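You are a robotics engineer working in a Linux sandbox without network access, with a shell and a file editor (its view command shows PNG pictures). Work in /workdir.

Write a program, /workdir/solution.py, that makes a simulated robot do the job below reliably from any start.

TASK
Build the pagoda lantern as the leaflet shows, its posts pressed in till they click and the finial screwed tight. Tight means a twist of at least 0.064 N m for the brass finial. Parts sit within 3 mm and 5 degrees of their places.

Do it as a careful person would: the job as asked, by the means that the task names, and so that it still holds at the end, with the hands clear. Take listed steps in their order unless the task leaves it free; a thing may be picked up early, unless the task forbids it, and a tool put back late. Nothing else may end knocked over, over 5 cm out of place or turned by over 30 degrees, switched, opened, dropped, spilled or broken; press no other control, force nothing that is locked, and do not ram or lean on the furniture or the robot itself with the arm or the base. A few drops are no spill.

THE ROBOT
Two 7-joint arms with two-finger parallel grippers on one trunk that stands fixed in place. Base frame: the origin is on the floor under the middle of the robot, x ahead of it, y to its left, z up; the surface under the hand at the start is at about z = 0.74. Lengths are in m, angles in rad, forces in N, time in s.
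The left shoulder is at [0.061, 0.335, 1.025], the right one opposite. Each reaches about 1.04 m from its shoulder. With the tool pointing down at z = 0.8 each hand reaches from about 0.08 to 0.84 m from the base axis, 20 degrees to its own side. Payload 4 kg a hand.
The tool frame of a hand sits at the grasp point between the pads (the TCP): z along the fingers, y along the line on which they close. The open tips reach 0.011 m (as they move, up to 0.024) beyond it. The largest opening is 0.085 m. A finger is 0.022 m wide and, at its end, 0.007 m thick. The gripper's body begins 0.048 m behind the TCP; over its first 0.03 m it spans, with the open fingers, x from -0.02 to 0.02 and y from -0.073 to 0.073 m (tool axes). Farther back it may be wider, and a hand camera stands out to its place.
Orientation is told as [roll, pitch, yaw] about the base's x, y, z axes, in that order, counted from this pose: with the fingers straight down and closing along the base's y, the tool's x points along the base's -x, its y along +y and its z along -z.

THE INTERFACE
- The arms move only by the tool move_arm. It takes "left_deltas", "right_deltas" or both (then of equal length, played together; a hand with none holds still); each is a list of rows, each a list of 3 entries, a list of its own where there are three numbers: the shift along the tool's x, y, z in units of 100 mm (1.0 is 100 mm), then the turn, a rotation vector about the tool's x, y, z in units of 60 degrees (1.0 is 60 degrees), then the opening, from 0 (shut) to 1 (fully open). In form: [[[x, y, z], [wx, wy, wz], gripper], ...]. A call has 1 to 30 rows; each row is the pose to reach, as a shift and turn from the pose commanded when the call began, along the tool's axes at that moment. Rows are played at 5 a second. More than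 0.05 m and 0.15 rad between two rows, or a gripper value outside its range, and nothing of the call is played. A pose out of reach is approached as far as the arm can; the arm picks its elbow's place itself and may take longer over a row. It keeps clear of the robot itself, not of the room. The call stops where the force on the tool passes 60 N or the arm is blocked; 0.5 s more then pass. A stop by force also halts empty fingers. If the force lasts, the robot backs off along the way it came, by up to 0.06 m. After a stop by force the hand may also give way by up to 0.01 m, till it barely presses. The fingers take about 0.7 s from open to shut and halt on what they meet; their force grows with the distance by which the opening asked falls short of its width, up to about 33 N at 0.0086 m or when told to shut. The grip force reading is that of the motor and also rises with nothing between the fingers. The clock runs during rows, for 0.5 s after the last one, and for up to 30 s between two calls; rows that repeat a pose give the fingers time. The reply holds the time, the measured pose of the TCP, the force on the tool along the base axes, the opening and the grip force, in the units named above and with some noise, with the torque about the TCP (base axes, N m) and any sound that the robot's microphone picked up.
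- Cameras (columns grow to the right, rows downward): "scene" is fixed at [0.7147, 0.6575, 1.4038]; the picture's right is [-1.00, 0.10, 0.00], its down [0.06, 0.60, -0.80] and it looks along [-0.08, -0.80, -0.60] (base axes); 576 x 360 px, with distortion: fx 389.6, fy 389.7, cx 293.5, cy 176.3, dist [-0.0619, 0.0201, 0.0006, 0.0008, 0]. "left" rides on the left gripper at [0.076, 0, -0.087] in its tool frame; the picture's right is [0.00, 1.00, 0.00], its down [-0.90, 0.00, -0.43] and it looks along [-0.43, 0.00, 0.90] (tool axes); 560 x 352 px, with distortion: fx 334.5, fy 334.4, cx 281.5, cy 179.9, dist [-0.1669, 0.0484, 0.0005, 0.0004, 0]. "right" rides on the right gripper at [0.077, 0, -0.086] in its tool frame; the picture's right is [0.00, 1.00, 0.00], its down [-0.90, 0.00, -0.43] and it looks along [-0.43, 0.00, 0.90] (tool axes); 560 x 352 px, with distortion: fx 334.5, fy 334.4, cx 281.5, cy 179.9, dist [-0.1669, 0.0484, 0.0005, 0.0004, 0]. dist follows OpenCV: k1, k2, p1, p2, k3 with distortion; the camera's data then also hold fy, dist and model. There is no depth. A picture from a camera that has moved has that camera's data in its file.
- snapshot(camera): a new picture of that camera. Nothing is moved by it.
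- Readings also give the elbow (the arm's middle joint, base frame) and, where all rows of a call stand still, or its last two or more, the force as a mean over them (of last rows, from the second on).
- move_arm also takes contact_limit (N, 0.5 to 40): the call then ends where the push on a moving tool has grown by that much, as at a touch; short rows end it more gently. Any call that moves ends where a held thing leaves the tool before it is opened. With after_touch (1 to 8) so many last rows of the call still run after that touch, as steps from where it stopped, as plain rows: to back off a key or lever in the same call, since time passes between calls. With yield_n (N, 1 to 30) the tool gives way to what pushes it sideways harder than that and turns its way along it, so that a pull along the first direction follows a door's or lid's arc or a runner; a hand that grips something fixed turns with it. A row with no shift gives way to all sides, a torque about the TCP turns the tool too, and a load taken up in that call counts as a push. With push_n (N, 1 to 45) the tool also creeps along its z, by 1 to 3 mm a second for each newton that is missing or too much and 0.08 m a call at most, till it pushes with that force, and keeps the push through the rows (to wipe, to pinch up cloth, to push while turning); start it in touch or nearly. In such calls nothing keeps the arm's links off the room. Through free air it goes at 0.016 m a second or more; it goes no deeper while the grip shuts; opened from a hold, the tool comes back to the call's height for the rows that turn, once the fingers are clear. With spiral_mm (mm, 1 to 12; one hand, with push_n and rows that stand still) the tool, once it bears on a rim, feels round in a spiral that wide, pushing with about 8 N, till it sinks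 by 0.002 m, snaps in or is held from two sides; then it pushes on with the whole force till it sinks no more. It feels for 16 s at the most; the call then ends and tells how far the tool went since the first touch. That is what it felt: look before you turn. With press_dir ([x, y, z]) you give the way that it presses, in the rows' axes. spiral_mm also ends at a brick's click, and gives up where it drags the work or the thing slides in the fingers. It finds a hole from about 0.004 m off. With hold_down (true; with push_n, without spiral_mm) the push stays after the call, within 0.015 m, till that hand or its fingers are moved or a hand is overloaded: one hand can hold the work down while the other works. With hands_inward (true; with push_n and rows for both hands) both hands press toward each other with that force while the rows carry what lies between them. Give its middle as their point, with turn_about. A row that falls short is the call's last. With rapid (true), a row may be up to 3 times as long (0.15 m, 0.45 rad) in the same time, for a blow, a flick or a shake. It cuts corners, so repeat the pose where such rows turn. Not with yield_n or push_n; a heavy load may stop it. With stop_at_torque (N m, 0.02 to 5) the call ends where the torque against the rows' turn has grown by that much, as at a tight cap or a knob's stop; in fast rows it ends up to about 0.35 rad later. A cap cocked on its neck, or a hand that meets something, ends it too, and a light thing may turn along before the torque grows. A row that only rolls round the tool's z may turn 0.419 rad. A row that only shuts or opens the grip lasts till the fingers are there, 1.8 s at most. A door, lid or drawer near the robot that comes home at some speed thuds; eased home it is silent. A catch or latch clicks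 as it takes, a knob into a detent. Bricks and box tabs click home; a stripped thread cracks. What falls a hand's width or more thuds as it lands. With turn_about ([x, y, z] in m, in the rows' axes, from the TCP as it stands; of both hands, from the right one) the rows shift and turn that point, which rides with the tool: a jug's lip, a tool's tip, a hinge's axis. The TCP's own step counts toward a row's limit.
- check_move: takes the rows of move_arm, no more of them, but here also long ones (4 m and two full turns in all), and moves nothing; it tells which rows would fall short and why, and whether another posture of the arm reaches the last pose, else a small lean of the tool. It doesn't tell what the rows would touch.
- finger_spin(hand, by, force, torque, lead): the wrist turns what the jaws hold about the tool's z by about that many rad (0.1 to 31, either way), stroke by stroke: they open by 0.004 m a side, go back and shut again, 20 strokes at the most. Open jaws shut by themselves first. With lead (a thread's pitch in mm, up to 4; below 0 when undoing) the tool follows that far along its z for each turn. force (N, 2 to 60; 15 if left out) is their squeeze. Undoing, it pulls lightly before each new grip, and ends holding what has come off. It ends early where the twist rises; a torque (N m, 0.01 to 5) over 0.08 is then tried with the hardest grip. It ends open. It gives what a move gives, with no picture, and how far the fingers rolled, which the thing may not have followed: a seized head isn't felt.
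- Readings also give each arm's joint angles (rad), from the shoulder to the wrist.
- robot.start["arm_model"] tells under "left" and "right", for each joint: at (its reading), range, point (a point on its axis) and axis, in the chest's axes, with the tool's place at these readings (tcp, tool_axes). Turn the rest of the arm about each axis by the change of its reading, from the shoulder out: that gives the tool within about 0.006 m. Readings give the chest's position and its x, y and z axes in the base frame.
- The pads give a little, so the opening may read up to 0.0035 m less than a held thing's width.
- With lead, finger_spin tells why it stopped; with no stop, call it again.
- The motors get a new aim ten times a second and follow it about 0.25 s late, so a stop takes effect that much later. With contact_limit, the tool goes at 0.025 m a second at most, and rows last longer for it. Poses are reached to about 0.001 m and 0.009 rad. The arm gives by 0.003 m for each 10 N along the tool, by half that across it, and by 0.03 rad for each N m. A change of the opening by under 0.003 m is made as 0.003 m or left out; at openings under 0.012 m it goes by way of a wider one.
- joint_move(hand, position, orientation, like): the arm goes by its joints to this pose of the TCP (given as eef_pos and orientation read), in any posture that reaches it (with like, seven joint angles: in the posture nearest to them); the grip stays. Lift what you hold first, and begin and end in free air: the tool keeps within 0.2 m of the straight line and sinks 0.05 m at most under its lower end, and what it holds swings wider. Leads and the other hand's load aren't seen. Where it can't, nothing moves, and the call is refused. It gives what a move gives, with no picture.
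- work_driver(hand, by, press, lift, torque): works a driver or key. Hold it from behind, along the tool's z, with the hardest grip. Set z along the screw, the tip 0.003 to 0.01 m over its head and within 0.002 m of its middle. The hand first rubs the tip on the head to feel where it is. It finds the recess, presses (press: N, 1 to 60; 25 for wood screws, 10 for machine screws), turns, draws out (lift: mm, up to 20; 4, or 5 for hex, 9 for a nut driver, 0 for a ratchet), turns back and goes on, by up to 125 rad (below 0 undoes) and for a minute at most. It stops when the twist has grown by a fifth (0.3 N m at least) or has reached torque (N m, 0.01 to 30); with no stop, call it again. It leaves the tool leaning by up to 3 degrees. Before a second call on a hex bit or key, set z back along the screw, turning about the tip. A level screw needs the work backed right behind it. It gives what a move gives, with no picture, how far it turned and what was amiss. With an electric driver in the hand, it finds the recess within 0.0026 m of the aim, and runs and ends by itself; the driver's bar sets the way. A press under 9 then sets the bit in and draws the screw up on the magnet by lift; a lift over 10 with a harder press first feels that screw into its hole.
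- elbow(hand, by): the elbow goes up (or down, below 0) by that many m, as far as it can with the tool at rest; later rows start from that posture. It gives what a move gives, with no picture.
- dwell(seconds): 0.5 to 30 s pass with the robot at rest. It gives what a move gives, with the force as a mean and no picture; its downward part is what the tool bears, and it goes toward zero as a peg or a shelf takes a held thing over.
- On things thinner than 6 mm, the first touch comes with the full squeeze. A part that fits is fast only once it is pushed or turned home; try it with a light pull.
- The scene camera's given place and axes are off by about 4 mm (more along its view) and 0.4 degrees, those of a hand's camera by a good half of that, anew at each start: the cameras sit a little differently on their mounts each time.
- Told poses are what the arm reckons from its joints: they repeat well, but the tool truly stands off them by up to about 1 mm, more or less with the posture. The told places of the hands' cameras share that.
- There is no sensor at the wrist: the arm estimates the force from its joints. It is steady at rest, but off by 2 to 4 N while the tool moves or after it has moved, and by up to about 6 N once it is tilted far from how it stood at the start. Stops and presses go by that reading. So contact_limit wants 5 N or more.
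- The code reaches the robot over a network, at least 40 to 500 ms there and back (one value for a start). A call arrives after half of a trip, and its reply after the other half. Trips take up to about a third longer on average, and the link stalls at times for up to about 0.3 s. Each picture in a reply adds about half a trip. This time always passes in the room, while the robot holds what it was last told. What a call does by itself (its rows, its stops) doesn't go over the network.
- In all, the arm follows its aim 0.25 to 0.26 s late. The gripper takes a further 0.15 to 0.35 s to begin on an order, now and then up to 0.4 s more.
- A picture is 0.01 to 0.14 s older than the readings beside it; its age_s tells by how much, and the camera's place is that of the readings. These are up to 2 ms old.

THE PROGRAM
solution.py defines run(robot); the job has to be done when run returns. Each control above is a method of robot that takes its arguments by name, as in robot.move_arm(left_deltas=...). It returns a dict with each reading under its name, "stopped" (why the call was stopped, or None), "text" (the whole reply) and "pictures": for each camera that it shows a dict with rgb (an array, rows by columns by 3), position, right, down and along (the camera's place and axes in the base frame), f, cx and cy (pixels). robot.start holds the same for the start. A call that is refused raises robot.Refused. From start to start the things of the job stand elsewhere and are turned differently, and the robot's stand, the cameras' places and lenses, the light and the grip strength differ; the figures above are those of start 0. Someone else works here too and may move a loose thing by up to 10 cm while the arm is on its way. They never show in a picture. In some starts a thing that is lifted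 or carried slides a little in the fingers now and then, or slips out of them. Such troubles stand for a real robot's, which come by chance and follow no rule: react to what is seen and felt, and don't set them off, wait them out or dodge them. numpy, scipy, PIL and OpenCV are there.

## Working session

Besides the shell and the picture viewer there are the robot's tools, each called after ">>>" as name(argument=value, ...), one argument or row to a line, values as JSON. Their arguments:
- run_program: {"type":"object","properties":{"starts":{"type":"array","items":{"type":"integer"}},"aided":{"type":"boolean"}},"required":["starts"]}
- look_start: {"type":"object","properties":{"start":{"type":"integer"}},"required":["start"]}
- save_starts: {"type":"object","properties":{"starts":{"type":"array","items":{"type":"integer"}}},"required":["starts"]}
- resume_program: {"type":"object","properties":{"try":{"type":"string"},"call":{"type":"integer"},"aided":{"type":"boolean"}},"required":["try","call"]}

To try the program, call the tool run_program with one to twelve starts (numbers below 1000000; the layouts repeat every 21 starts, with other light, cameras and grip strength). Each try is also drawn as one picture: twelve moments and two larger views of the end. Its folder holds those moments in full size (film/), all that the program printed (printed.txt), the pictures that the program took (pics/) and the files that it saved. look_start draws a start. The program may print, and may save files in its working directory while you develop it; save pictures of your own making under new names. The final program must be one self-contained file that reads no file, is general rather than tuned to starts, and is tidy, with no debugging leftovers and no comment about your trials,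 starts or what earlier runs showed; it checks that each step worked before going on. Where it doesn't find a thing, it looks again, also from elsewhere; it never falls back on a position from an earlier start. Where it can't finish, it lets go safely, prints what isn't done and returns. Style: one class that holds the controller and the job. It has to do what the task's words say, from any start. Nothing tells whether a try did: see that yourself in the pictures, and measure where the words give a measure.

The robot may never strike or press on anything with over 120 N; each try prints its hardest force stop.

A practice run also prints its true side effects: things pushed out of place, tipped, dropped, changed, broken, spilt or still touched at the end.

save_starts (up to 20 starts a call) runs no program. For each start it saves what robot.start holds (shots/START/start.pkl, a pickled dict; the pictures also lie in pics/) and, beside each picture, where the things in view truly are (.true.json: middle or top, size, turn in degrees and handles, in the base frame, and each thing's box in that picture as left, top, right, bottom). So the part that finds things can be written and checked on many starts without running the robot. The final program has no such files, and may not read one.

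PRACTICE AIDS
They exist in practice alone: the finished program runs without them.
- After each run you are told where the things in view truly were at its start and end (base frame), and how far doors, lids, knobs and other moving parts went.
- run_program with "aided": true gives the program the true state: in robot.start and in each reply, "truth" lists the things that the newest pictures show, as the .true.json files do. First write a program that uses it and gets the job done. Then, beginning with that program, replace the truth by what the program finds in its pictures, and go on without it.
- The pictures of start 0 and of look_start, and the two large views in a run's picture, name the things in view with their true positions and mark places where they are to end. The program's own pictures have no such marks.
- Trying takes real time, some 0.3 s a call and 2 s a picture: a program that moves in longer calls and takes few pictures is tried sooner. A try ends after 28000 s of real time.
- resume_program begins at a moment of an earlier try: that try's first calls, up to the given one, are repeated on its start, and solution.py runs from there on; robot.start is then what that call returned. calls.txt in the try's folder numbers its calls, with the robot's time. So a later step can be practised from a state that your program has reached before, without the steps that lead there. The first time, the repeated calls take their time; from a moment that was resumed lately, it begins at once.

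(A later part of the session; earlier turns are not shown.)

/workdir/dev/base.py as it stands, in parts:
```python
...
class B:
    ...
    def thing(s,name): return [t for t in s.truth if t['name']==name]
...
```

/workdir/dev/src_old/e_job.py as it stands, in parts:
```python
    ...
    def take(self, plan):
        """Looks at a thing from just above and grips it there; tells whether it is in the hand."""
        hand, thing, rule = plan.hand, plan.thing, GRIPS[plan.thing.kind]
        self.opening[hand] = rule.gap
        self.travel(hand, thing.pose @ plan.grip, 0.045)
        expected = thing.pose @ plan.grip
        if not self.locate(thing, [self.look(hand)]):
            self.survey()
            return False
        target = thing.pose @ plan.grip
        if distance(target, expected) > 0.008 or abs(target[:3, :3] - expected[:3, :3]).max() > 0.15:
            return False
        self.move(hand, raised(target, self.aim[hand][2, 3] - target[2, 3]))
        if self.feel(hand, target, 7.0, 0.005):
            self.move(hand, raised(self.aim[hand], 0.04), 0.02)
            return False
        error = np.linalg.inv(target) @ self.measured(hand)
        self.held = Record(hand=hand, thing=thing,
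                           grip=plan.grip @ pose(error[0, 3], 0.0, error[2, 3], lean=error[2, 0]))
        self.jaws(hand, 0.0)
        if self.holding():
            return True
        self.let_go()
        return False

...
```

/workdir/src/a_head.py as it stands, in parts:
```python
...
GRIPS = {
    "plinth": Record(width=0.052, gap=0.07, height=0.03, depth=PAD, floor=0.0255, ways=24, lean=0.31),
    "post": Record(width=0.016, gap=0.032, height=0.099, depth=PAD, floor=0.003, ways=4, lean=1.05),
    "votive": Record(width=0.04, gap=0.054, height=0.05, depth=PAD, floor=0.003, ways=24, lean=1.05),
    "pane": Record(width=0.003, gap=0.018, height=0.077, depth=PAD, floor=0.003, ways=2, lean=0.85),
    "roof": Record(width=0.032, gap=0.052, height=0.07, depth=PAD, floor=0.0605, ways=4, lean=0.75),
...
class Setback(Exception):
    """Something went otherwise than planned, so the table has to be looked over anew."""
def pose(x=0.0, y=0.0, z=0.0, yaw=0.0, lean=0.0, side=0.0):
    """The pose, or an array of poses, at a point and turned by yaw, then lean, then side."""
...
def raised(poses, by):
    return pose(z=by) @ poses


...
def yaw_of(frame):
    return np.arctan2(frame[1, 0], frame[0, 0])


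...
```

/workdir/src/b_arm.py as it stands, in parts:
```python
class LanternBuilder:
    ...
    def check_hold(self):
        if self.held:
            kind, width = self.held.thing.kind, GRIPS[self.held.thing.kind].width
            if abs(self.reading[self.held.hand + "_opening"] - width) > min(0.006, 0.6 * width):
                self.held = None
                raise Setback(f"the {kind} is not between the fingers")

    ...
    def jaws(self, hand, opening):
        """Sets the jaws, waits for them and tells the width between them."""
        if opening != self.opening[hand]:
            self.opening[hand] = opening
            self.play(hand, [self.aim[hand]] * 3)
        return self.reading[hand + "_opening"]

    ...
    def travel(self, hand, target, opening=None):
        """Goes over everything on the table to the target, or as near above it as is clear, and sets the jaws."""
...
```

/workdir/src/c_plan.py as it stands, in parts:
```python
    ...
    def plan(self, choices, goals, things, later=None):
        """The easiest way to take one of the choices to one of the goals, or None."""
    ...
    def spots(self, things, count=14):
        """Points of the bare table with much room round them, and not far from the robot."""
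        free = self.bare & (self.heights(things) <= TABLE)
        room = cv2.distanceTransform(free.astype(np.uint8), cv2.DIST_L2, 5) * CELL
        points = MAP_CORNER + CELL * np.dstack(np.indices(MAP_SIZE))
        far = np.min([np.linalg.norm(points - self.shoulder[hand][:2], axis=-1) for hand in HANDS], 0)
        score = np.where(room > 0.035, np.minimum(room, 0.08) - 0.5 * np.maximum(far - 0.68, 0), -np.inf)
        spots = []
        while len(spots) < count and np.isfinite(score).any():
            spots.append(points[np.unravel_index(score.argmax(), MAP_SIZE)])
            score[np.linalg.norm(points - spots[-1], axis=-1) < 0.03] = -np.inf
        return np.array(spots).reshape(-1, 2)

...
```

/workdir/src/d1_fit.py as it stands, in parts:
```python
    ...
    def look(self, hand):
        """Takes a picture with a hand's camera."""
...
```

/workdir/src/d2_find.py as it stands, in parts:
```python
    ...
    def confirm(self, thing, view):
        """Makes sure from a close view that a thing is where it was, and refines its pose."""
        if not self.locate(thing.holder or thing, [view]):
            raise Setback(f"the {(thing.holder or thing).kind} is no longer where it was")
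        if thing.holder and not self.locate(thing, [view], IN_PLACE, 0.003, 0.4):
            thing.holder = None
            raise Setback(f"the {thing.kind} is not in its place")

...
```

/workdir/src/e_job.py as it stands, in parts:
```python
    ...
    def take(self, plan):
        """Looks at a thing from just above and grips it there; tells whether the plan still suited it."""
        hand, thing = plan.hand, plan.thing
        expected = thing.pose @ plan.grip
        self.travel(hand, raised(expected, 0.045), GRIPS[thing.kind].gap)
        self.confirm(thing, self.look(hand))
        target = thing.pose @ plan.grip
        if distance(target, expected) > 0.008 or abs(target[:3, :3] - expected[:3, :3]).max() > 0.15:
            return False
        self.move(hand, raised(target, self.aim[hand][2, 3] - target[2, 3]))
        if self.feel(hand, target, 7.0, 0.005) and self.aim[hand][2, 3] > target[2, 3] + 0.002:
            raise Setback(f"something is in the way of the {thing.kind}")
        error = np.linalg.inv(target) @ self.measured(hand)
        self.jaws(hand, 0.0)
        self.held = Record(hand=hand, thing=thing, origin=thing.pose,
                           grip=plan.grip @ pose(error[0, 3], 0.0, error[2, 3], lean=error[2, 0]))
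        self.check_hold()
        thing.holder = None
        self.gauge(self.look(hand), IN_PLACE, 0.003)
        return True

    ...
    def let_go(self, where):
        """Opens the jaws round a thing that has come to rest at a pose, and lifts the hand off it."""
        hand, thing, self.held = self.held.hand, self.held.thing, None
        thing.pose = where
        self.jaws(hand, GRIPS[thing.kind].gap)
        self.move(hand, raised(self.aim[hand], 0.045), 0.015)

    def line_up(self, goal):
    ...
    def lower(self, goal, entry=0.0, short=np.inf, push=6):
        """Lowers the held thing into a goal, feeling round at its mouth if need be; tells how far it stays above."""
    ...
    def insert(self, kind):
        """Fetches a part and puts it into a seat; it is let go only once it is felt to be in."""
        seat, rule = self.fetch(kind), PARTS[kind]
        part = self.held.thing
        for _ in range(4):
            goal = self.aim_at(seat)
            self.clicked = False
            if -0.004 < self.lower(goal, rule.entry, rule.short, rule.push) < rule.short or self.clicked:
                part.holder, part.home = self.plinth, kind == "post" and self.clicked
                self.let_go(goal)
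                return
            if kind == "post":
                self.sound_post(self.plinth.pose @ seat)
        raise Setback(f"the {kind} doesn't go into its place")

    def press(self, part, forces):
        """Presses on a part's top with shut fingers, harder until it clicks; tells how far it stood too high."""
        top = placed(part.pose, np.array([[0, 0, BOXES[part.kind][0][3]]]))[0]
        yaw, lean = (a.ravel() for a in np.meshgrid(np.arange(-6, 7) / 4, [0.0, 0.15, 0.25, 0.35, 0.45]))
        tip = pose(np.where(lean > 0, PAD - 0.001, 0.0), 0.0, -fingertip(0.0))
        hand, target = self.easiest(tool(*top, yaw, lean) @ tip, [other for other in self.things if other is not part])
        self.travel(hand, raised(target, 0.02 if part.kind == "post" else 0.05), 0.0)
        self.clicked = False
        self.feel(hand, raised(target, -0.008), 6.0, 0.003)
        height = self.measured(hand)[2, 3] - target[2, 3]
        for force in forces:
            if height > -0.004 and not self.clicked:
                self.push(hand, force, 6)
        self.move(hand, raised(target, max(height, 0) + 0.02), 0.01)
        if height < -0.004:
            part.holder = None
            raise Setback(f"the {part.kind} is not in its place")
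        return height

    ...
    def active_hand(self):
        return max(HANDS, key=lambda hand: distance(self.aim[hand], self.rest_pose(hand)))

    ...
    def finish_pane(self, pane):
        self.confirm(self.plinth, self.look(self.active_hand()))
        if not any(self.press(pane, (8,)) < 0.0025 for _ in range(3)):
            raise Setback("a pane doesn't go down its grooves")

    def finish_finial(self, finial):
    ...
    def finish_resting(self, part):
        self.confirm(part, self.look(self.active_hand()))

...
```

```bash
        self.feel(hand, grip(0.0, lean), 7.0)
        for _ in range(40):
            turn(stroke, lean)
            self.trim(hand, 0.5)
            if self.jaws(hand, 0.021) < 0.0235:
                finial.holder = None
                raise Setback("the finial is off its stud")
            stopped = turn(-stroke, lean, stop_at_torque=0.15)
            turned += stroke - (tool_numbers(self.aim[hand], middle)[3] - middle)
            self.jaws(hand, rule.gap)
            if turned > 2 * np.pi * (THREAD_LENGTH / THREAD_PITCH - (0.5 if stopped else -0.1)):
                turn(0.0, least_lean(0.0, 0.0))
                if self.tighten(hand) and self.tighten(hand):
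                    turn(0.0, lean)
                    finial.pose = raised(finial.pose, -THREAD_LENGTH)
                    return
        raise Setback("the finial doesn't come tight")

    def tighten(self, hand):
        """Twists the finial on, and tells whether it stood firm against more than the twist wanted."""
        stopped = self.call("finger_spin", hand=hand, by=0.7, lead=THREAD_PITCH * 1e3, torque=TIGHT)
        self.aim[hand] = self.measured(hand)
        return stopped and "torque asked for" in self.reading["stopped"]

    def finish_resting(self, part):
        self.confirm(part, self.look(self.active_hand()))

    def assemble(self):
        """Goes on with the leaflet's steps from wherever the lantern has got to."""
        if len(self.group(self.plinth)) == 1:
            self.bring_plinth_into_reach()
        if self.loose("roof", self.things):
            self.clear_finial()
        finishes = {"post": self.finish_post, "pane": self.finish_pane, "finial": self.finish_finial}
        for kind in PARTS:
            while not all(thing.home for thing in self.things if thing.kind == kind):
                part = next((part for part in self.group(self.plinth) if part.kind == kind and not part.home), None)
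                if part is None:
                    self.insert(kind)
                else:
                    finishes.get(kind, self.finish_resting)(part)
                    part.home = True

    def free_hands(self):
        """Puts back what is held."""
        if self.held:
            self.set_down(self.held.origin)

    def build(self):
        for attempt in range(PATIENCE):
            try:
                if self.bare is None:
                    for hand in HANDS:
                        self.swing(hand, self.rest_pose(hand))
                self.free_hands()
                self.survey(attempt)
                self.assemble()
                break
            except (Setback, self.robot.Refused) as trouble:
                print("Setback:", trouble)
        for step in (self.free_hands, lambda: self.rest("left"), lambda: self.rest("right")):
            try:
                step()
            except (Setback, self.robot.Refused) as trouble:
                print("Setback:", trouble)
        undone = [thing.kind for thing in self.things if thing.kind in PARTS and not thing.home]
        print("Not done: " + ", ".join(undone) if undone else "Done: the lantern is built.")


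def run(robot):
    LanternBuilder(robot).build()
EOF
cat > dev/log.py <<'EOF'


import pickle as _pk, time as _tm, builtins as _bi
_log=open('log.txt','w',buffering=1); _S=Record(n=0,truth=[],b=None,depth=0)
np.set_printoptions(suppress=True,linewidth=200)
def print(*a):
    _bi.print(*a,file=_log)
    if str(a[0]).startswith(('Not','Done','Setback')): _bi.print(*a)
def _wrap(name,show):
    f=getattr(LanternBuilder,name)
    def g(self,*a,**k):
        _S.b=self; r=f(self,*a,**k); s=show(self,r,*a,**k)
        if s: print('%6.1f'%self.reading['time_s'],name,s)
        return r
    setattr(LanternBuilder,name,g)
def _call(self,r,control,**k):
    x=[l[:110] for l in self.reading['text'].split('\n') if not l.startswith(('left_','right_','left j','right j','chest','time_s')) and 'changed by as much' not in l and 'grown by' not in l]
    return x and control+' '+str(x)
_wrap('call',_call)
_q=open('q.txt','w',buffering=1)
def _cq(s,r,control,**k):
    h=k.get('hand') or ('left' if 'left_deltas' in k else 'right')
    _bi.print(h,s.reading['time_s'],*s.reading[h+'_joint angles'],*tool_numbers(s.measured(h)).round(4),s.reading[h+'_opening'],*s.reading[h+'_contact_force'],file=_q)
_wrap('call',_cq)
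_NAMES={'lantern plinth':'plinth','grooved post':'post','post block':'post block','fretwork pane':'pane','pane block':'pane block','pink votive':'votive','pagoda roof':'roof','brass finial':'finial'}
class _Robot:
    def __init__(s,r): s._r=r
    def __getattr__(s,n): return getattr(s._r,n)
    def snapshot(s,**k):
        r=s._r.snapshot(**k); _S.truth=r.get('truth') or []; return r
def _look(s,v,hand):
    _S.n+=1; v.n=_S.n; v.truth=_S.truth
    _pk.dump(dict(view={**vars(v),'rgb':v.rgb.astype(np.uint8)},time=s.reading['time_s'],mount=dict(s.mount),balance=dict(s.balance),
      things=[(t.kind,t.pose,None if t.holder is None else [o is t.holder for o in s.things].index(True),t.home) for t in s.things],
      held=s.held and ([o is s.held.thing for o in s.things].index(True),s.held.grip)),open('v%03d.pkl'%_S.n,'wb'))
_wrap('look',_look)
def _err(t,views):
    c=placed(t.pose,np.array([[0,0,BOXES[t.kind][-1][3]/2]]))[0]
    ts=[x for v in views for x in v.truth if _NAMES.get(x['name'])==t.kind]
    if not ts: return ''
    x=min(ts,key=lambda x:np.linalg.norm(c-x['centre'])); return 'err %s tilt %s'%(((c-x['centre'])*1e3).round(1),x['tilt'])
_fit=LanternBuilder.fit
def _f(s,t,views,slack,*a,**k):
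    b=t.pose; q=_fit(s,t,views,slack,*a,**k)
    if q>0.3 or len(views)==1: print('%6.1f'%s.reading['time_s'],'  fit v%d'%views[-1].n,t.kind,'q %.2f'%q,'d',((t.pose[:3,3]-b[:3,3])*1e3).round(1),_err(t,views))
    return q
LanternBuilder.fit=_f
_wrap('calibrate',lambda s,r,v:' '.join('%s %s %s'%(h,(s.mount[h][:3,3]*1e3).round(1),(Rotation.from_matrix(s.mount[h][:3,:3]).as_rotvec()*1e3).round(1)) for h in HANDS))
def _map(s,r,v):
    h=s.heights(s.things); im=np.dstack([np.clip((h-TABLE)*1700,0,255),s.bare*120,(s.clutter>TABLE)*160]).astype(np.uint8); cv2.imwrite('map%03d.png'%_S.n,im[::-1,::-1])
    _pk.dump(dict(things=[(t.kind,t.pose,None if t.holder is None else [o is t.holder for o in s.things].index(True),t.home) for t in s.things],clutter=s.clutter,bare=s.bare,shoulder=s.shoulder),open('state%03d.pk'%_S.n,'wb'))
    return 'cpu %.0f'%_tm.process_time()
_wrap('map_table',_map)
_wrap('take',lambda s,r,p:'%s %s %s cost %.1f %s op %.4f cpu %.0f'%(p.thing.kind,p.hand,r,p.cost,tool_numbers(s.aim[p.hand]).round(3).tolist(),s.reading[p.hand+'_opening'],_tm.process_time()))
_wrap('descend',lambda s,r,g:'short %.1f off %s'%(r*1e3,(((s.measured(s.held.hand)@np.linalg.inv(s.held.grip))[:2,3]-g[:2,3])*1e3).round(1)))
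_wrap('lower',lambda s,r,*a:'%s short %.1f %s'%(s.held.thing.kind,r*1e3,tool_numbers(s.aim[s.held.hand]).round(3).tolist()))
_wrap('press',lambda s,r,p,*a:'%s height %.1f %s'%(p.kind,r*1e3,s.clicked))
_wrap('push',lambda s,r,h,f,*a,**k:'%s F %s'%(f,s.reading[h+'_contact_force']))
_wrap('put_aside',lambda s,r,t,*a:'%s -> %s %s up %.2f'%(t.kind,r,t.pose[:3,3].round(3),t.pose[2,2]))
_wrap('bring_plinth_into_reach',lambda s,r:'%s %.2f cpu %.0f'%(s.plinth.pose[:3,3].round(3),yaw_of(s.plinth.pose),_tm.process_time()))
_wrap('unwind',lambda s,r,h:'%s q %s'%(h,s.reading[h+'_joint angles']))
_run=run
def run(robot):
    try: _run(_Robot(robot))
    except Exception:
        import traceback; print(traceback.format_exc()); _bi.print('CRASH',traceback.format_exc()[-300:])
EOF
cat > dev/mk.sh <<'EOF'
#!/bin/bash
cd /workdir; cat src/{a_head,a2_shapes,b_arm,c_plan,d1_fit,d2_find,e_job}.py > dev/final.py
cat dev/final.py "$@" > solution.py; python3 -m py_compile solution.py && wc -l solution.py
EOF
chmod +x dev/mk.sh; rm src/d_truth.py; dev/mk.sh dev/log.py; cat dev/t_job.py dev/truthworld.py; python3 -m pyflakes dev/final.py 2>&1 | head
```

```text
1304 solution.py
# dry run of the whole job against an ideal robot, to test the planning
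import sys,time,types; sys.path.insert(0,'/workdir/dev')
from truthworld import *
M=types.ModuleType('M'); exec(''.join(open(f'/workdir/src/{n}.py').read() for n in('a_head','b_arm','c_plan','d_truth','e_job')),M.__dict__)
from scipy.spatial.transform import Rotation as Rot
V=len(sys.argv)>1
class Dry(M.LanternBuilder):
    rows=0
    def call(s,control,**k):
        if control=='move_arm':
            key=[x for x in k if x.endswith('deltas')][0]; R=k[key]; s.rows+=len(R)+3
            p=np.array([[0,0,0]]+[r[0] for r in R])/10; w=Rot.from_rotvec(np.array([[0,0,0]]+[r[1] for r in R])*np.pi/3)
            assert np.linalg.norm(np.diff(p,axis=0),axis=1).max()<0.05 and (w[:-1].inv()*w[1:]).magnitude().max()<0.15,(w[:-1].inv()*w[1:]).magnitude().max()
            h=key[:-7]; T=np.eye(4); T[:3,:3]=w[-1].as_matrix(); T[:3,3]=p[-1]; s.now[h]=s.aim[h]@T
                T[:3,:3]=w[i].as_matrix(); T[:3,3]=p[i]
                if not np.isfinite(s.strain(h,s.aim[h]@T)): print('   !! unreachable',h,M.tool_numbers(s.aim[h]@T).round(2)); break
        s.reading={'text':'','left_joint angles':[0.5]*7,'right_joint angles':[0.5]*7}
        return False
    def measured(s,h): return s.now[h]
    def feel(s,h,t,*a): s.play(h,s.line(h,s.aim[h],t)); return False
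    def lower(s,g,e=0): s.move(s.held.hand,g@s.held.grip); return 0
    def jaws(s,h,o): s.opening[h]=o; return 0.027
    def holding(s): return True
    def look(s,h): pass
    def locate(s,*a): return True
    def inspect(s,*a): pass
    def check_above(s,*a): pass
    def tighten(s,h): return True
    def take(s,p):
        s.log.append('%s%s:%.1f'%(p.thing.kind[:3],p.hand[0].upper(),p.cost)); r=super().take(p)
        if V: print(p.thing.kind,p.hand,M.tool_numbers(s.aim[p.hand]).round(2),end=' -> ')
        return r
    def let_go(s):
        if V: print(M.tool_numbers(s.aim[s.held.hand]).round(2))
        super().let_go()
    def twisted(s,h): return False
    def begin(s):
        for h in M.HANDS: s.aim[h]=s.now[h]=s.rest_pose(h)
        import cv2
        m=np.zeros(M.MAP_SIZE,np.uint8); c=np.argwhere(s.heights(s.things)>0.74)[:,::-1]
        cv2.fillConvexPoly(m,cv2.convexHull(c.astype(np.int32)),1); s.bare=m>0; s.bare[140:290,300:545]=1
for i in map(int,sys.argv[1:]) if V else range(20):
    Dry.now={h:np.eye(4) for h in M.HANDS}; b=Dry(Fake(i)); b.log=[]; b.things=world(M,i); t=time.time(); p0=b.plinth.pose.copy()
    b.build()
    print(i,' '.join(b.log),'| moved %.0fmm %.2f'%(M.distance(p0,b.plinth.pose)*1e3,M.wrap(M.yaw_of(b.plinth.pose)-M.yaw_of(p0))),'rows',b.rows,'%.0fs'%(time.time()-t))
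import json,glob,pickle,numpy as np
NAMES={'lantern plinth':'plinth','grooved post':'post','post block':'post block','fretwork pane':'pane','pane block':'pane block','pink votive':'votive','pagoda roof':'roof','brass finial':'finial'}
def items(s):
    T={}
    for f in glob.glob(f'/workdir/shots/{s}/pics/*.true.json'):
        d=json.load(open(f)); d=d if isinstance(d,list) else d.get('things',d)
        for t in d: T[(t['name'],tuple(t['centre']))]=t
    return list(T.values())
def topose(M,t):
    k=NAMES[t['name']]; x,y,z=t['centre']; a=np.radians(t['yaw'])
    if k=='finial' and t['tilt']>45:
        P=M.pose(x,y,z,a+np.pi,-np.radians(t['tilt'])); return P@M.pose(z=-0.02)
    if k=='pane block': a+=np.pi/2
    return M.pose(x,y,{'post':0.75,'pane':0.746}.get(k,0.74),a)
def world(M,s):
    W=[M.Record(kind=NAMES[t['name']],pose=topose(M,t),seat=None) for t in items(s) if t['name'] in NAMES]
    get=lambda k:[w for w in W if w.kind==k]
    if not get('pane block'):
        p=get('plinth')[0].pose; W.append(M.Record(kind='pane block',pose=M.pose(0.6,p[1,3]+0.21,0.74),seat=None))
    for k,b,locs in(('pane','pane block',[(0,y,0.006) for y in(-.075,-.025,.025,.075)]),('post','post block',[(a,b,0.01) for a in(-.03,.03) for b in(-.03,.03)])):
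        if len(get(k))<4:
            W=[w for w in W if w.kind!=k]+[M.Record(kind=k,pose=get(b)[0].pose@M.pose(*l),seat=None) for l in locs]
    return W
class Fake:
    def __init__(s,i): s.start=pickle.load(open(f'/workdir/shots/{i}/start.pkl','rb'))
python3.13: No module named pyflakes
```

```bash
cd /workdir; grep -h " take " runs/018_start*/log.txt | grep True | awk '{for(i=1;i<=NF;i++) if($i=="op") print $3,$(i+1)}' | sort | awk '{a[$1]=a[$1]" "$2} END{for(k in a){n=split(a[k],b," "); print k,b[1],b[int(n/2)+1],b[n]}}'; python3 - <<'EOF'
import re
def sub(f,a,b):
    s=open('/workdir/src/'+f).read(); assert a in s,(f,a); open('/workdir/src/'+f,'w').write(s.replace(a,b))
sub('b_arm.py','''        if self.held:
            kind, width = self.held.thing.kind, GRIPS[self.held.thing.kind].width
            if abs(self.reading[self.held.hand + "_opening"] - width) > min(0.006, 0.6 * width):
                self.held = None
                raise Setback(f"the {kind} is not between the fingers")
''','''        held = self.held
        if held and self.reading[held.hand + "_opening"] < 0.35 * GRIPS[held.thing.kind].width:
            held.thing.pose, self.held = held.origin, None
            raise Setback(f"the {held.thing.kind} slipped out of the fingers")
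''')
sub('e_job.py','''        self.jaws(hand, 0.0)
        self.held = Record(hand=hand, thing=thing, origin=thing.pose,
                           grip=plan.grip @ pose(error[0, 3], 0.0, error[2, 3], lean=error[2, 0]))
        self.check_hold()
        thing.holder = None
''','''        if abs(self.jaws(hand, 0.0) - rule.width) > min(0.005, 0.65 * rule.width):
            self.jaws(hand, rule.gap)
            raise Setback(f"the fingers missed the {thing.kind}")
        self.held = Record(hand=hand, thing=thing, origin=thing.pose,
                           grip=plan.grip @ pose(error[0, 3], 0.0, error[2, 3], lean=error[2, 0]))
        thing.holder = None
''')
sub('e_job.py','''        hand, thing = plan.hand, plan.thing
        expected = thing.pose @ plan.grip
        self.travel(hand, raised(expected, 0.045), GRIPS[thing.kind].gap)''','''        hand, thing, rule = plan.hand, plan.thing, GRIPS[plan.thing.kind]
        expected = thing.pose @ plan.grip
        self.travel(hand, raised(expected, 0.045), rule.gap)''')
sub('e_job.py','''            if -0.004 < self.lower(goal, rule.entry, rule.short, rule.push) < rule.short or self.clicked:
''','''            part.short = self.lower(goal, rule.entry, rule.short, rule.push)
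            if -0.004 < part.short < rule.short or self.clicked:
''')
sub('e_job.py','''        self.confirm(self.plinth, self.look(self.active_hand()))
        if not any(self.press(pane, (8,)) < 0.0025 for _ in range(3)):
            raise Setback("a pane doesn't go down its grooves")
''','''        self.finish_resting(pane)
        if pane.short > 0.002 and not any(self.press(pane, (8,)) < 0.002 for _ in range(3)):
            raise Setback("a pane doesn't go down its grooves")
''')
sub('e_job.py','''        yaw, lean = (a.ravel() for a in np.meshgrid(np.arange(-6, 7) / 4, [0.0, 0.15, 0.25, 0.35, 0.45]))
''','''        yaws = np.arange(-6, 7) / 4
        if part.kind == "pane":
            yaws = yaw_of(part.pose) + np.array([-0.7, 0.0, 0.7, np.pi - 0.7, np.pi, np.pi + 0.7])
        yaw, lean = (a.ravel() for a in np.meshgrid(yaws, [0.0, 0.15, 0.25, 0.35, 0.45]))
''')
sub('c_plan.py','''        return np.array(spots).reshape(-1, 2)''','''        if not spots:
            raise Setback("there is no room on the table")
        return np.array(spots)''')
EOF
dev/mk.sh dev/log.py
```

```text
finial 0.0260 0.0268 0.0275
plinth 0.0500 0.0500 0.0500
votive 0.0395 0.0397 0.0400
roof 0.0318 0.0320 0.0321
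post 0.0159 0.0160 0.0161
pane 0.0030 0.0032 0.0033
1310 solution.py
```

>>> run_program(
  starts=[0,6],
  aided=true,
)

```text
start 0: the program ran to its end; ended at 897 s after 394 calls; force stops 0; side effects: none; picture: runs/019_start0/film.png
truly, at the start (base frame, m): lantern plinth middle [0.663, -0.011, 0.756], turned -179.0 degrees; fretwork pane middle [0.623, 0.248, 0.793], turned 0.0 degrees; fretwork pane middle [0.623, 0.198, 0.793], turned 0.0 degrees; fretwork pane middle [0.624, 0.148, 0.793], turned 0.0 degrees; fretwork pane middle [0.624, 0.098, 0.793], turned 0.0 degrees; pink votive middle [0.832, 0.041, 0.77], turned 165.0 degrees; pagoda roof middle [0.82, -0.215, 0.784], turned -90.0 degrees; grooved post middle [0.627, -0.272, 0.808], turned -82.0 degrees; grooved post middle [0.636, -0.331, 0.808], turned -82.0 degrees; grooved post middle [0.695, -0.323, 0.808], turned -82.0 degrees; grooved post middle [0.686, -0.263, 0.808], turned -82.0 degrees; brass finial middle [0.641, -0.173, 0.754], turned 152.0 degrees; drip pan middle [0.66, -0.438, 0.765], turned -90.0 degrees; post block middle [0.661, -0.297, 0.751], turned -82.0 degrees; pane block middle [0.623, 0.173, 0.753], turned -90.0 degrees; drip pan middle [0.66, -0.525, 0.765], turned -90.0 degrees
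truly, at the end (base frame, m): lantern plinth middle [0.666, -0.003, 0.756], turned -176.0 degrees; fretwork pane middle [0.664, 0.046, 0.811], turned -177.0 degrees; pink votive middle [0.667, -0.002, 0.794], turned 156.0 degrees; pagoda roof middle [0.666, -0.003, 0.904], turned -87.0 degrees; grooved post middle [0.713, 0.05, 0.811], turned -86.0 degrees; grooved post middle [0.613, 0.044, 0.811], turned -86.0 degrees; brass finial middle [0.666, -0.003, 0.959], turned 125.0 degrees; drip pan middle [0.66, -0.438, 0.765], turned -90.0 degrees; drip pan middle [0.66, -0.525, 0.765], turned -90.0 degrees; drip pan middle [0.66, -0.612, 0.765], turned -90.0 degrees; post block middle [0.66, -0.297, 0.751], turned -82.0 degrees; drip pan middle [0.738, -0.481, 0.765], turned -90.0 degrees; drip pan middle [0.738, -0.569, 0.765], turned -90.0 degrees; peg board middle [0.75, -0.525, 0.753], turned -90.0 degrees; pane block middle [0.623, 0.173, 0.753], turned -90.0 degrees; plain brass cup middle [0.835, -0.465, 0.771], turned -90.0 degrees
Done: the lantern is built.

start 6: the program ran to its end; ended at 781 s after 338 calls; force stops 0; side effects: none; picture: runs/019_start6/film.png
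truly, at the start (base frame, m): lantern plinth middle [0.632, 0.127, 0.756], turned -93.0 degrees; fretwork pane middle [0.589, 0.402, 0.793], turned 1.0 degrees; fretwork pane middle [0.59, 0.352, 0.793], turned 1.0 degrees; fretwork pane middle [0.591, 0.302, 0.793], turned 1.0 degrees; fretwork pane middle [0.592, 0.252, 0.793], turned 1.0 degrees; pink votive middle [0.779, 0.292, 0.77], turned -7.0 degrees; pagoda roof middle [0.775, -0.102, 0.784], turned -86.0 degrees; grooved post middle [0.573, -0.097, 0.808], turned -103.0 degrees; grooved post middle [0.56, -0.155, 0.808], turned -103.0 degrees; grooved post middle [0.618, -0.169, 0.808], turned -103.0 degrees; grooved post middle [0.632, -0.111, 0.808], turned -103.0 degrees; brass finial middle [0.515, 0.198, 0.754], turned 123.0 degrees; pane block middle [0.59, 0.327, 0.753], turned -89.0 degrees; post block middle [0.596, -0.133, 0.751], turned -103.0 degrees; drip pan middle [0.61, -0.288, 0.765], turned -90.0 degrees; drip pan middle [0.61, -0.375, 0.765], turned -90.0 degrees
truly, at the end (base frame, m): lantern plinth middle [0.632, 0.128, 0.756], turned -92.0 degrees; fretwork pane middle [0.631, 0.078, 0.811], turned -2.0 degrees; pagoda roof middle [0.633, 0.128, 0.904], turned -93.0 degrees; grooved post middle [0.58, 0.08, 0.811], turned -92.0 degrees; grooved post middle [0.68, 0.076, 0.811], turned -92.0 degrees; brass finial middle [0.633, 0.128, 0.959], turned 83.0 degrees; drip pan middle [0.61, -0.462, 0.765], turned -90.0 degrees; drip pan middle [0.61, -0.375, 0.765], turned -90.0 degrees; pane block middle [0.59, 0.327, 0.753], turned -89.0 degrees; drip pan middle [0.688, -0.419, 0.765], turned -90.0 degrees; drip pan middle [0.61, -0.288, 0.765], turned -90.0 degrees; drip pan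 middle [0.688, -0.331, 0.765], turned -90.0 degrees; peg board middle [0.7, -0.375, 0.753], turned -90.0 degrees; plain brass cup middle [0.785, -0.255, 0.771], turned -90.0 degrees; post block middle [0.595, -0.132, 0.751], turned -103.0 degrees
Done: the lantern is built.
```

```bash
cd /workdir
cut -c1-150 runs/019_start0/log.txt | grep -v "stopped in row.*push on" | head -150
```

```text
  60.7   fit v12 plinth q 0.90 d [0.2 2.  0. ] err [1.2 1.  0.5] tilt 0
  82.5   fit v16 plinth q 0.87 d [-0.8 -0.2  0. ] err [0.4 0.8 0.5] tilt 0
  82.5 calibrate left [-1.5 -2.3  0.6] [ 0.3 -0.3  2.2] right [-2.8  4.8 -5. ] [ 2.3  2.3 -0.7]
  82.5   fit v8 plinth q 0.85 d [0.4 0.2 0. ] err [0.8 1.  0.5] tilt 0
  82.5   fit v8 roof q 0.83 d [-3.6  1.   0. ] err [0.4 0.  0.5] tilt 0
  82.5   fit v8 post block q 0.88 d [ 1.9 -1.3  0. ] err [ 0.9 -0.3  0. ] tilt 0
  82.5   fit v8 pane block q 0.87 d [-0.4  2.   0. ] err [0.6 1.  0. ] tilt 0
  82.5   fit v8 votive q 0.87 d [1.  0.8 0. ] err [ 1.  -0.2  0. ] tilt 0
  82.5   fit v8 finial q 0.31 d [-3.9 -3.9 -0. ] err [-3.9  3.2 -0.7] tilt 85
  82.5   fit v8 finial q 0.91 d [ 3.8 -0.4 -0. ] err [ 0.3 -0.1 -0.7] tilt 85
  82.5 map_table cpu 28
  82.5 bring_plinth_into_reach [ 0.664 -0.01   0.74 ] 0.01 cpu 29
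 120.7   fit v17 finial q 0.87 d [ 0.6  0.3 -0. ] err [ 0.7  0.  -0.7] tilt 85
 127.2   fit v18 finial q 0.81 d [-2.6  1.9 -0. ] err [-0.7  0.9 -0.6] tilt 85
 127.2 take finial right True cost 10.7 [0.646, -0.175, 0.769, -0.483, -0.37, -0.0] op 0.0269 cpu 31
 136.6 descend short -2.5 off [ 0.5 -0.3]
 136.6 lower finial short -2.5 [0.586, -0.193, 0.767, -1.182, 1.103, 0.003]
 139.5 put_aside finial -> True [ 0.592 -0.206  0.74 ] up 1.00
 148.5   fit v19 post block q 0.88 d [-0.4  0.5 -0. ] err [ 0.5  0.2 -0. ] tilt 0
 148.5   fit v19 post q 0.99 d [-0.1 -0.  -0. ] err [0.4 0.8 0.5] tilt 0
 154.0   fit v20 post q 0.82 d [-1.9  0.2  0. ] err [ 1.   0.9 -0.1] tilt 0
 154.0 take post right True cost 0.3 [0.691, -0.323, 0.862, 0.144, 0.3, -0.0] op 0.0160 cpu 35
 160.0   fit v21 plinth q 0.85 d [ 0.1 -0.2  0. ] err [0.9 0.8 0.5] tilt 0
 166.0 descend short 10.2 off [-0.2 -0.1]
 172.4 call move_arm ['the right tool went since the first touch: [-0.0023, 0.0006, -0.0114]', 'heard: snap', 'stopped in row 3 (right hand): it sank 
 172.4 push 12 F [0.1, 0.1, 1.1]
 172.4 lower post short -1.0 [0.709, 0.04, 0.864, 0.016, 0.295, 0.0]
 179.3   fit v22 post block q 0.89 d [-0.1  0.1  0. ] err [ 0.4  1.2 -0. ] tilt 0
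 179.3   fit v22 post q 0.99 d [-0.1  0.1 -0. ] err [0.7 1.3 0.5] tilt 0
 184.6   fit v23 post q 0.93 d [-2.3 -0.1  0. ] err [ 0.3  0.5 -0.7] tilt 0
 184.6 take post right True cost 0.1 [0.684, -0.263, 0.862, 0.137, 0.2, -0.0] op 0.0160 cpu 36
 188.8   fit v24 plinth q 0.93 d [-0.7 -0.1  0. ] err [0.2 0.6 0.5] tilt 0
 191.5 descend short 18.4 off [0.3 1.3]
 201.1 call move_arm ['the right tool went since the first touch: [-0.0033, 0.0008, -0.0128]', 'heard: snap', 'stopped in row 3 (right hand): it sank 
 201.1 push 12 F [-0.5, 0.1, 0.5]
 201.1 lower post short 5.8 [0.608, 0.04, 0.871, 0.013, 0.209, -0.005]
 208.1   fit v25 post block q 0.95 d [-0.1 -0.   0. ] err [ 0.3  1.2 -0. ] tilt 0
 208.1   fit v25 post q 0.96 d [-0.2  0.1  0. ] err [0.2 0.7 0.5] tilt 0
 213.4   fit v26 post q 0.61 d [-0.8  0.3 -0. ] err [0.7 1.1 0.6] tilt 0
 213.4 take post right True cost 0.1 [0.625, -0.272, 0.862, 0.144, 0.2, -0.0] op 0.0160 cpu 37
 216.8   fit v27 plinth q 0.83 d [-1.3  1.4  0. ] err [0.9 1.  0.5] tilt 0
 223.1 descend short 10.6 off [0.1 0. ]
 226.6 call move_arm ['the right tool went since the first touch: [0.0004, -0.0013, -0.0101]', 'stopped in row 3 (right hand): it sank and bears again
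 226.6 push 12 F [0.1, -0.1, 1.8]
 226.6 lower post short 1.2 [0.612, -0.061, 0.866, 0.039, 0.194, 0.009]
 237.5 call move_arm ['heard: snap']
 237.5 push 15 F [-2.3, -0.4, 14.2]
 238.7 press post height -0.0 True
 244.1   fit v28 post block q 0.97 d [-0.5 -0.1  0. ] err [ 0.8  1.1 -0. ] tilt 0
 244.1   fit v28 post q 0.91 d [-0.   0.1 -0. ] err [0.5 1.2 0.5] tilt 0
 249.3   fit v29 post q 0.82 d [-0.7  0.5  0. ] err [1.2 0.6 0.3] tilt 0
 249.3 take post right True cost 0.1 [0.633, -0.331, 0.862, 0.145, 0.2, -0.0] op 0.0160 cpu 38
 253.3   fit v30 plinth q 0.84 d [-0.2 -0.2  0. ] err [0.8 0.8 0.5] tilt 0
 258.4 descend short 11.2 off [0.4 0.4]
 261.7 call move_arm ['the right tool went since the first touch: [0.0, 0.0004, -0.0104]', 'stopped in row 3 (right hand): it sank and bears again, or
 261.7 push 12 F [1.5, 0.1, -0.3]
 261.7 lower post short 1.0 [0.711, -0.058, 0.865, 0.013, 0.197, -0.005]
 272.9 push 15 F [0.4, 0.7, 14.8]
 274.7 call move_arm ['heard: snap']
 274.7 push 25 F [-4.3, -1.7, 24.9]
 275.9 press post height -0.1 True
 290.1   fit v31 votive q 0.86 d [-1.2  0.3  0. ] err [-0.2  0.1  0. ] tilt 0
 295.8   fit v32 votive q 0.99 d [ 0.3 -1.   0. ] err [-0.5 -0.3  0.3] tilt 0
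 295.8 take votive left True cost 3.3 [0.828, 0.044, 0.801, -0.566, 0.4, -0.0] op 0.0400 cpu 39
 299.1   fit v33 votive q 0.87 d [0.  0.  0.9] err [-0.8  0.1  1.4] tilt 0
 299.1   fit v33 plinth q 0.87 d [-0.8 -0.5  0. ] err [-0.1  0.3  0.5] tilt 0
 305.9 descend short 1.5 off [ 0.2 -0. ]
 305.9 lower votive short 1.5 [0.658, -0.005, 0.825, -0.77, 0.408, 0.002]
 308.9   fit v34 plinth q 0.78 d [0.1 0.1 0. ] err [0.1 0.4 0.5] tilt 0
 308.9   fit v34 votive q 0.86 d [-0.3  1.3 -0. ] err [-0.2  0.7 -0. ] tilt 0
 324.9   fit v35 pane block q 0.96 d [-0.2  0.3  0. ] err [0.4 1.2 0. ] tilt 0
 324.9   fit v35 pane q 0.91 d [ 0.1 -0.1  0. ] err [-0.3  1.1  0. ] tilt 0
 330.1   fit v36 pane q 0.63 d [-1.7 -0.5 -0. ] err [-0.5 -0.5  1.2] tilt 0
 330.1 take pane right True cost 1.2 [0.618, 0.149, 0.835, 0.004, 0.4, 0.0] op 0.0032 cpu 41
 334.3   fit v37 plinth q 0.86 d [ 1.6 -0.4  0. ] err [ 1.7 -0.1  0.5] tilt 0
 343.0 descend short 4.2 off [-0.5 -0.3]
 343.0 lower pane short 4.2 [0.711, -0.013, 0.856, 1.561, 0.396, -0.003]
 345.9   fit v38 plinth q 0.80 d [-0.6 -0.3  0. ] err [ 1.1 -0.4  0.5] tilt 0
 345.9   fit v38 pane q 1.00 d [ 0.   2.1 -0. ] err [ 1.1  1.  -0. ] tilt 0
 357.3 push 8 F [-1.0, 1.8, 7.2]
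 358.5 press pane height -0.7 False
 370.3   fit v39 pane block q 0.71 d [-0.1 -0.7  0. ] err [0.3 0.5 0. ] tilt 0
 370.3   fit v39 pane q 0.97 d [-0.7  0.1  0. ] err [-0.6  0.6  0. ] tilt 0
 375.6   fit v40 pane q 1.00 d [ 0.5 -0.8 -0. ] err [-0.3  0.7  0.1] tilt 0
 375.6 take pane left True cost 0.3 [0.621, 0.249, 0.836, 0.002, 0.1, 0.0] op 0.0032 cpu 43
 380.0   fit v41 plinth q 0.78 d [-0.2  0.8  0. ] err [0.9 0.4 0.5] tilt 0
 390.0 descend short 0.3 off [-0.9 -0.4]
 390.0 lower pane short 0.3 [0.612, -0.008, 0.854, -1.564, 0.107, -0.002]
 393.0   fit v42 plinth q 0.65 d [-0.2 -0.3  0. ] err [-0.3  0.1  0.5] tilt 0
 393.0   fit v42 pane q 0.96 d [-0.8  1.1 -0. ] err [-1.1  0.7 -0. ] tilt 1
 397.6   fit v43 pane block q 0.92 d [ 0.3 -0.1  0. ] err [0.5 0.4 0. ] tilt 0
 397.6   fit v43 pane q 0.96 d [-0.8  0.   0. ] err [-0.3  0.5  0. ] tilt 0
 403.0   fit v44 pane q 1.00 d [ 0.9 -0.8 -0. ] err [-0.   0.1 -0.6] tilt 0
 403.0 take pane left True cost 0.2 [0.62, 0.198, 0.836, 0.002, 0.2, -0.0] op 0.0032 cpu 44
 407.0   fit v45 plinth q 0.75 d [-0.   0.7  0. ] err [-0.4  0.7  0.5] tilt 0
 412.9 descend short 49.5 off [-0.7 -0.9]
 435.1 call move_arm ['the left tool went since the first touch: [0.0082, 0.0055, -0.0004]']
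 435.1 push 6 F [-3.4, 6.7, 8.5]
 435.1 lower pane short -0.6 [0.667, -0.054, 0.854, 0.051, 0.204, 0.016]
 438.4   fit v46 plinth q 0.72 d [4.5 7.1 0. ] err [0.2 0.9 0.5] tilt 0
 438.4   fit v46 pane q 0.99 d [ 0.3  0.3 -0. ] err [-0.4  0.3 -0. ] tilt 0
 442.1   fit v47 pane block q 0.88 d [0.1 0.2 0. ] err [0.6 0.7 0. ] tilt 0
 442.1   fit v47 pane q 1.00 d [-0.8 -0.1  0. ] err [-1.1  0.6  0. ] tilt 0
 447.4   fit v48 pane q 0.96 d [ 2.1 -0.8 -0. ] err [0.2 0.4 1. ] tilt 0
 447.4 take pane left True cost 4.7 [0.626, 0.099, 0.836, 0.003, -0.2, -0.0] op 0.0032 cpu 46
 454.4   fit v49 plinth q 0.72 d [ 1.  -0.8  0. ] err [1.1 0.1 0.5] tilt 0
 460.7 descend short 103.7 off [-0.4  0.1]
 469.5 call move_arm ['the left tool went since the first touch: [-0.0007, 0.0006, -0.08]']
 469.5 push 6 F [1.0, 0.0, 1.9]
 471.8 descend short 1.0 off [-1.8  0.1]
 471.8 lower pane short 1.0 [0.662, 0.046, 0.854, -3.085, -0.194, 0.002]
 474.8   fit v50 plinth q 0.70 d [ 0.1 -0.1  0. ] err [1.2 0.  0.5] tilt 0
 474.8   fit v50 pane q 1.00 d [ 0.4  0.1 -0. ] err [ 0.8  1.  -0. ] tilt 0
 491.4   fit v51 plinth q 0.72 d [-0.5  0.5  0. ] err [0.7 0.5 0.5] tilt 0
 497.4   fit v52 roof q 0.86 d [-0.1  0.4  0. ] err [0.3 0.4 0.5] tilt 0
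 502.6   fit v53 roof q 0.90 d [-1.5  0.7  0. ] err [ 0.4  1.  -0.4] tilt 0
 502.6 take roof right True cost 0.2 [0.817, -0.215, 0.826, 0.0, 0.3, -0.0] op 0.0320 cpu 49
 506.6   fit v54 roof q 0.91 d [0.6 0.1 2. ] err [0.5 1.3 1.6] tilt 0
 511.2 descend short 2.3 off [-0.1 -0.2]
 511.2 lower roof short 2.3 [0.664, -0.003, 0.945, 0.067, 0.297, -0.002]
 514.2   fit v55 plinth q 0.92 d [ 1.  -0.3  0. ] err [1.8 0.2 0.5] tilt 0
 514.2   fit v55 roof q 0.92 d [-0.  0. -0.] err [ 0.8  1.2 -0.5] tilt 0
 530.4   fit v56 finial q 0.98 d [ 0.1 -1.2  0. ] err [0.1 0.8 0. ] tilt 0
 535.7   fit v57 finial q 0.76 d [-0.3 -0.9  0. ] err [-0.4  1.1 -0.2] tilt 0
 535.7 take finial left True cost 0.1 [0.591, -0.206, 0.77, -0.828, 0.3, -0.0] op 0.0264 cpu 50
 539.8   fit v58 finial q 0.89 d [-0.2  0.2 -0.3] err [-1.2  0.2 -0.6] tilt 0
 539.8   fit v58 plinth q 0.92 d [-0.7 -0.6  0. ] err [ 1.1 -0.4  0.5] tilt 0
 539.8   fit v58 roof q 0.93 d [-0.  0.  0.] err [ 0.1  0.6 -0.5] tilt 0
 544.4 descend short 0.4 off [-0.3 -0.7]
 544.4 lower finial short 0.4 [0.665, -0.002, 0.975, -0.639, 0.305, 0.004]
 560.8   fit v59 plinth q 0.93 d [0.7 0.4 0. ] err [1.8 0.  0.5] tilt 0
 560.8   fit v59 finial q 0.97 d [-0.2 -0.3 -0. ] err [ 0.5  0.8 -0. ] tilt 0
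 570.7 call move_arm ['stopped in row 5 (right hand): the torque grew by the amount asked; the commanded pose is now the measured one']
 576.9 call move_arm ['stopped in row 3 (right hand): the torque grew by the amount asked; the commanded pose is now the measured one']
 610.1 call move_arm ['stopped in row 4 (right hand): the torque grew by the amount asked; the commanded pose is now the measured one']
 619.4 call move_arm ['stopped in row 16 (right hand): the torque grew by the amount asked; the commanded pose is now the measured on']
 639.9 call move_arm ['stopped in row 5 (right hand): the torque grew by the amount asked; the commanded pose is now the measured one']
 659.4 call move_arm ['stopped in row 4 (right hand): the torque grew by the amount asked; the commanded pose is now the measured one']
 714.2 call move_arm ['stopped in row 3 (right hand): the torque grew by the amount asked; the commanded pose is now the measured one']
 733.5 call move_arm ['stopped in row 5 (right hand): the torque grew by the amount asked; the commanded pose is now the measured one']
 755.2 call move_arm ['stopped in row 13 (right hand): the torque grew by the amount asked; the commanded pose is now the measured on']
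 763.2 call move_arm ['stopped in row 3 (right hand): the torque grew by the amount asked; the commanded pose is now the measured one']
 769.1 call move_arm ['stopped in row 3 (right hand): the torque grew by the amount asked; the commanded pose is now the measured one']
 810.9 call move_arm ['stopped in row 3 (right hand): the torque grew by the amount asked; the commanded pose is now the measured one']
 818.5 call move_arm ['stopped in row 10 (right hand): the torque grew by the amount asked; the commanded pose is now the measured on']
 825.6 call move_arm ['stopped in row 4 (right hand): the torque grew by the amount asked; the commanded pose is now the measured one']
 835.4 call finger_spin ['fingers rolled: 0.698', 'strokes: 1']
 843.0 call move_arm ['stopped in row 6 (right hand): the torque grew by the amount asked; the commanded pose is now the measured one']
 852.2 call finger_spin ['fingers rolled: 0.698', 'strokes: 1']
 859.1 call move_arm ['stopped in row 3 (right hand): the torque grew by the amount asked; the commanded pose is now the measured one']
```

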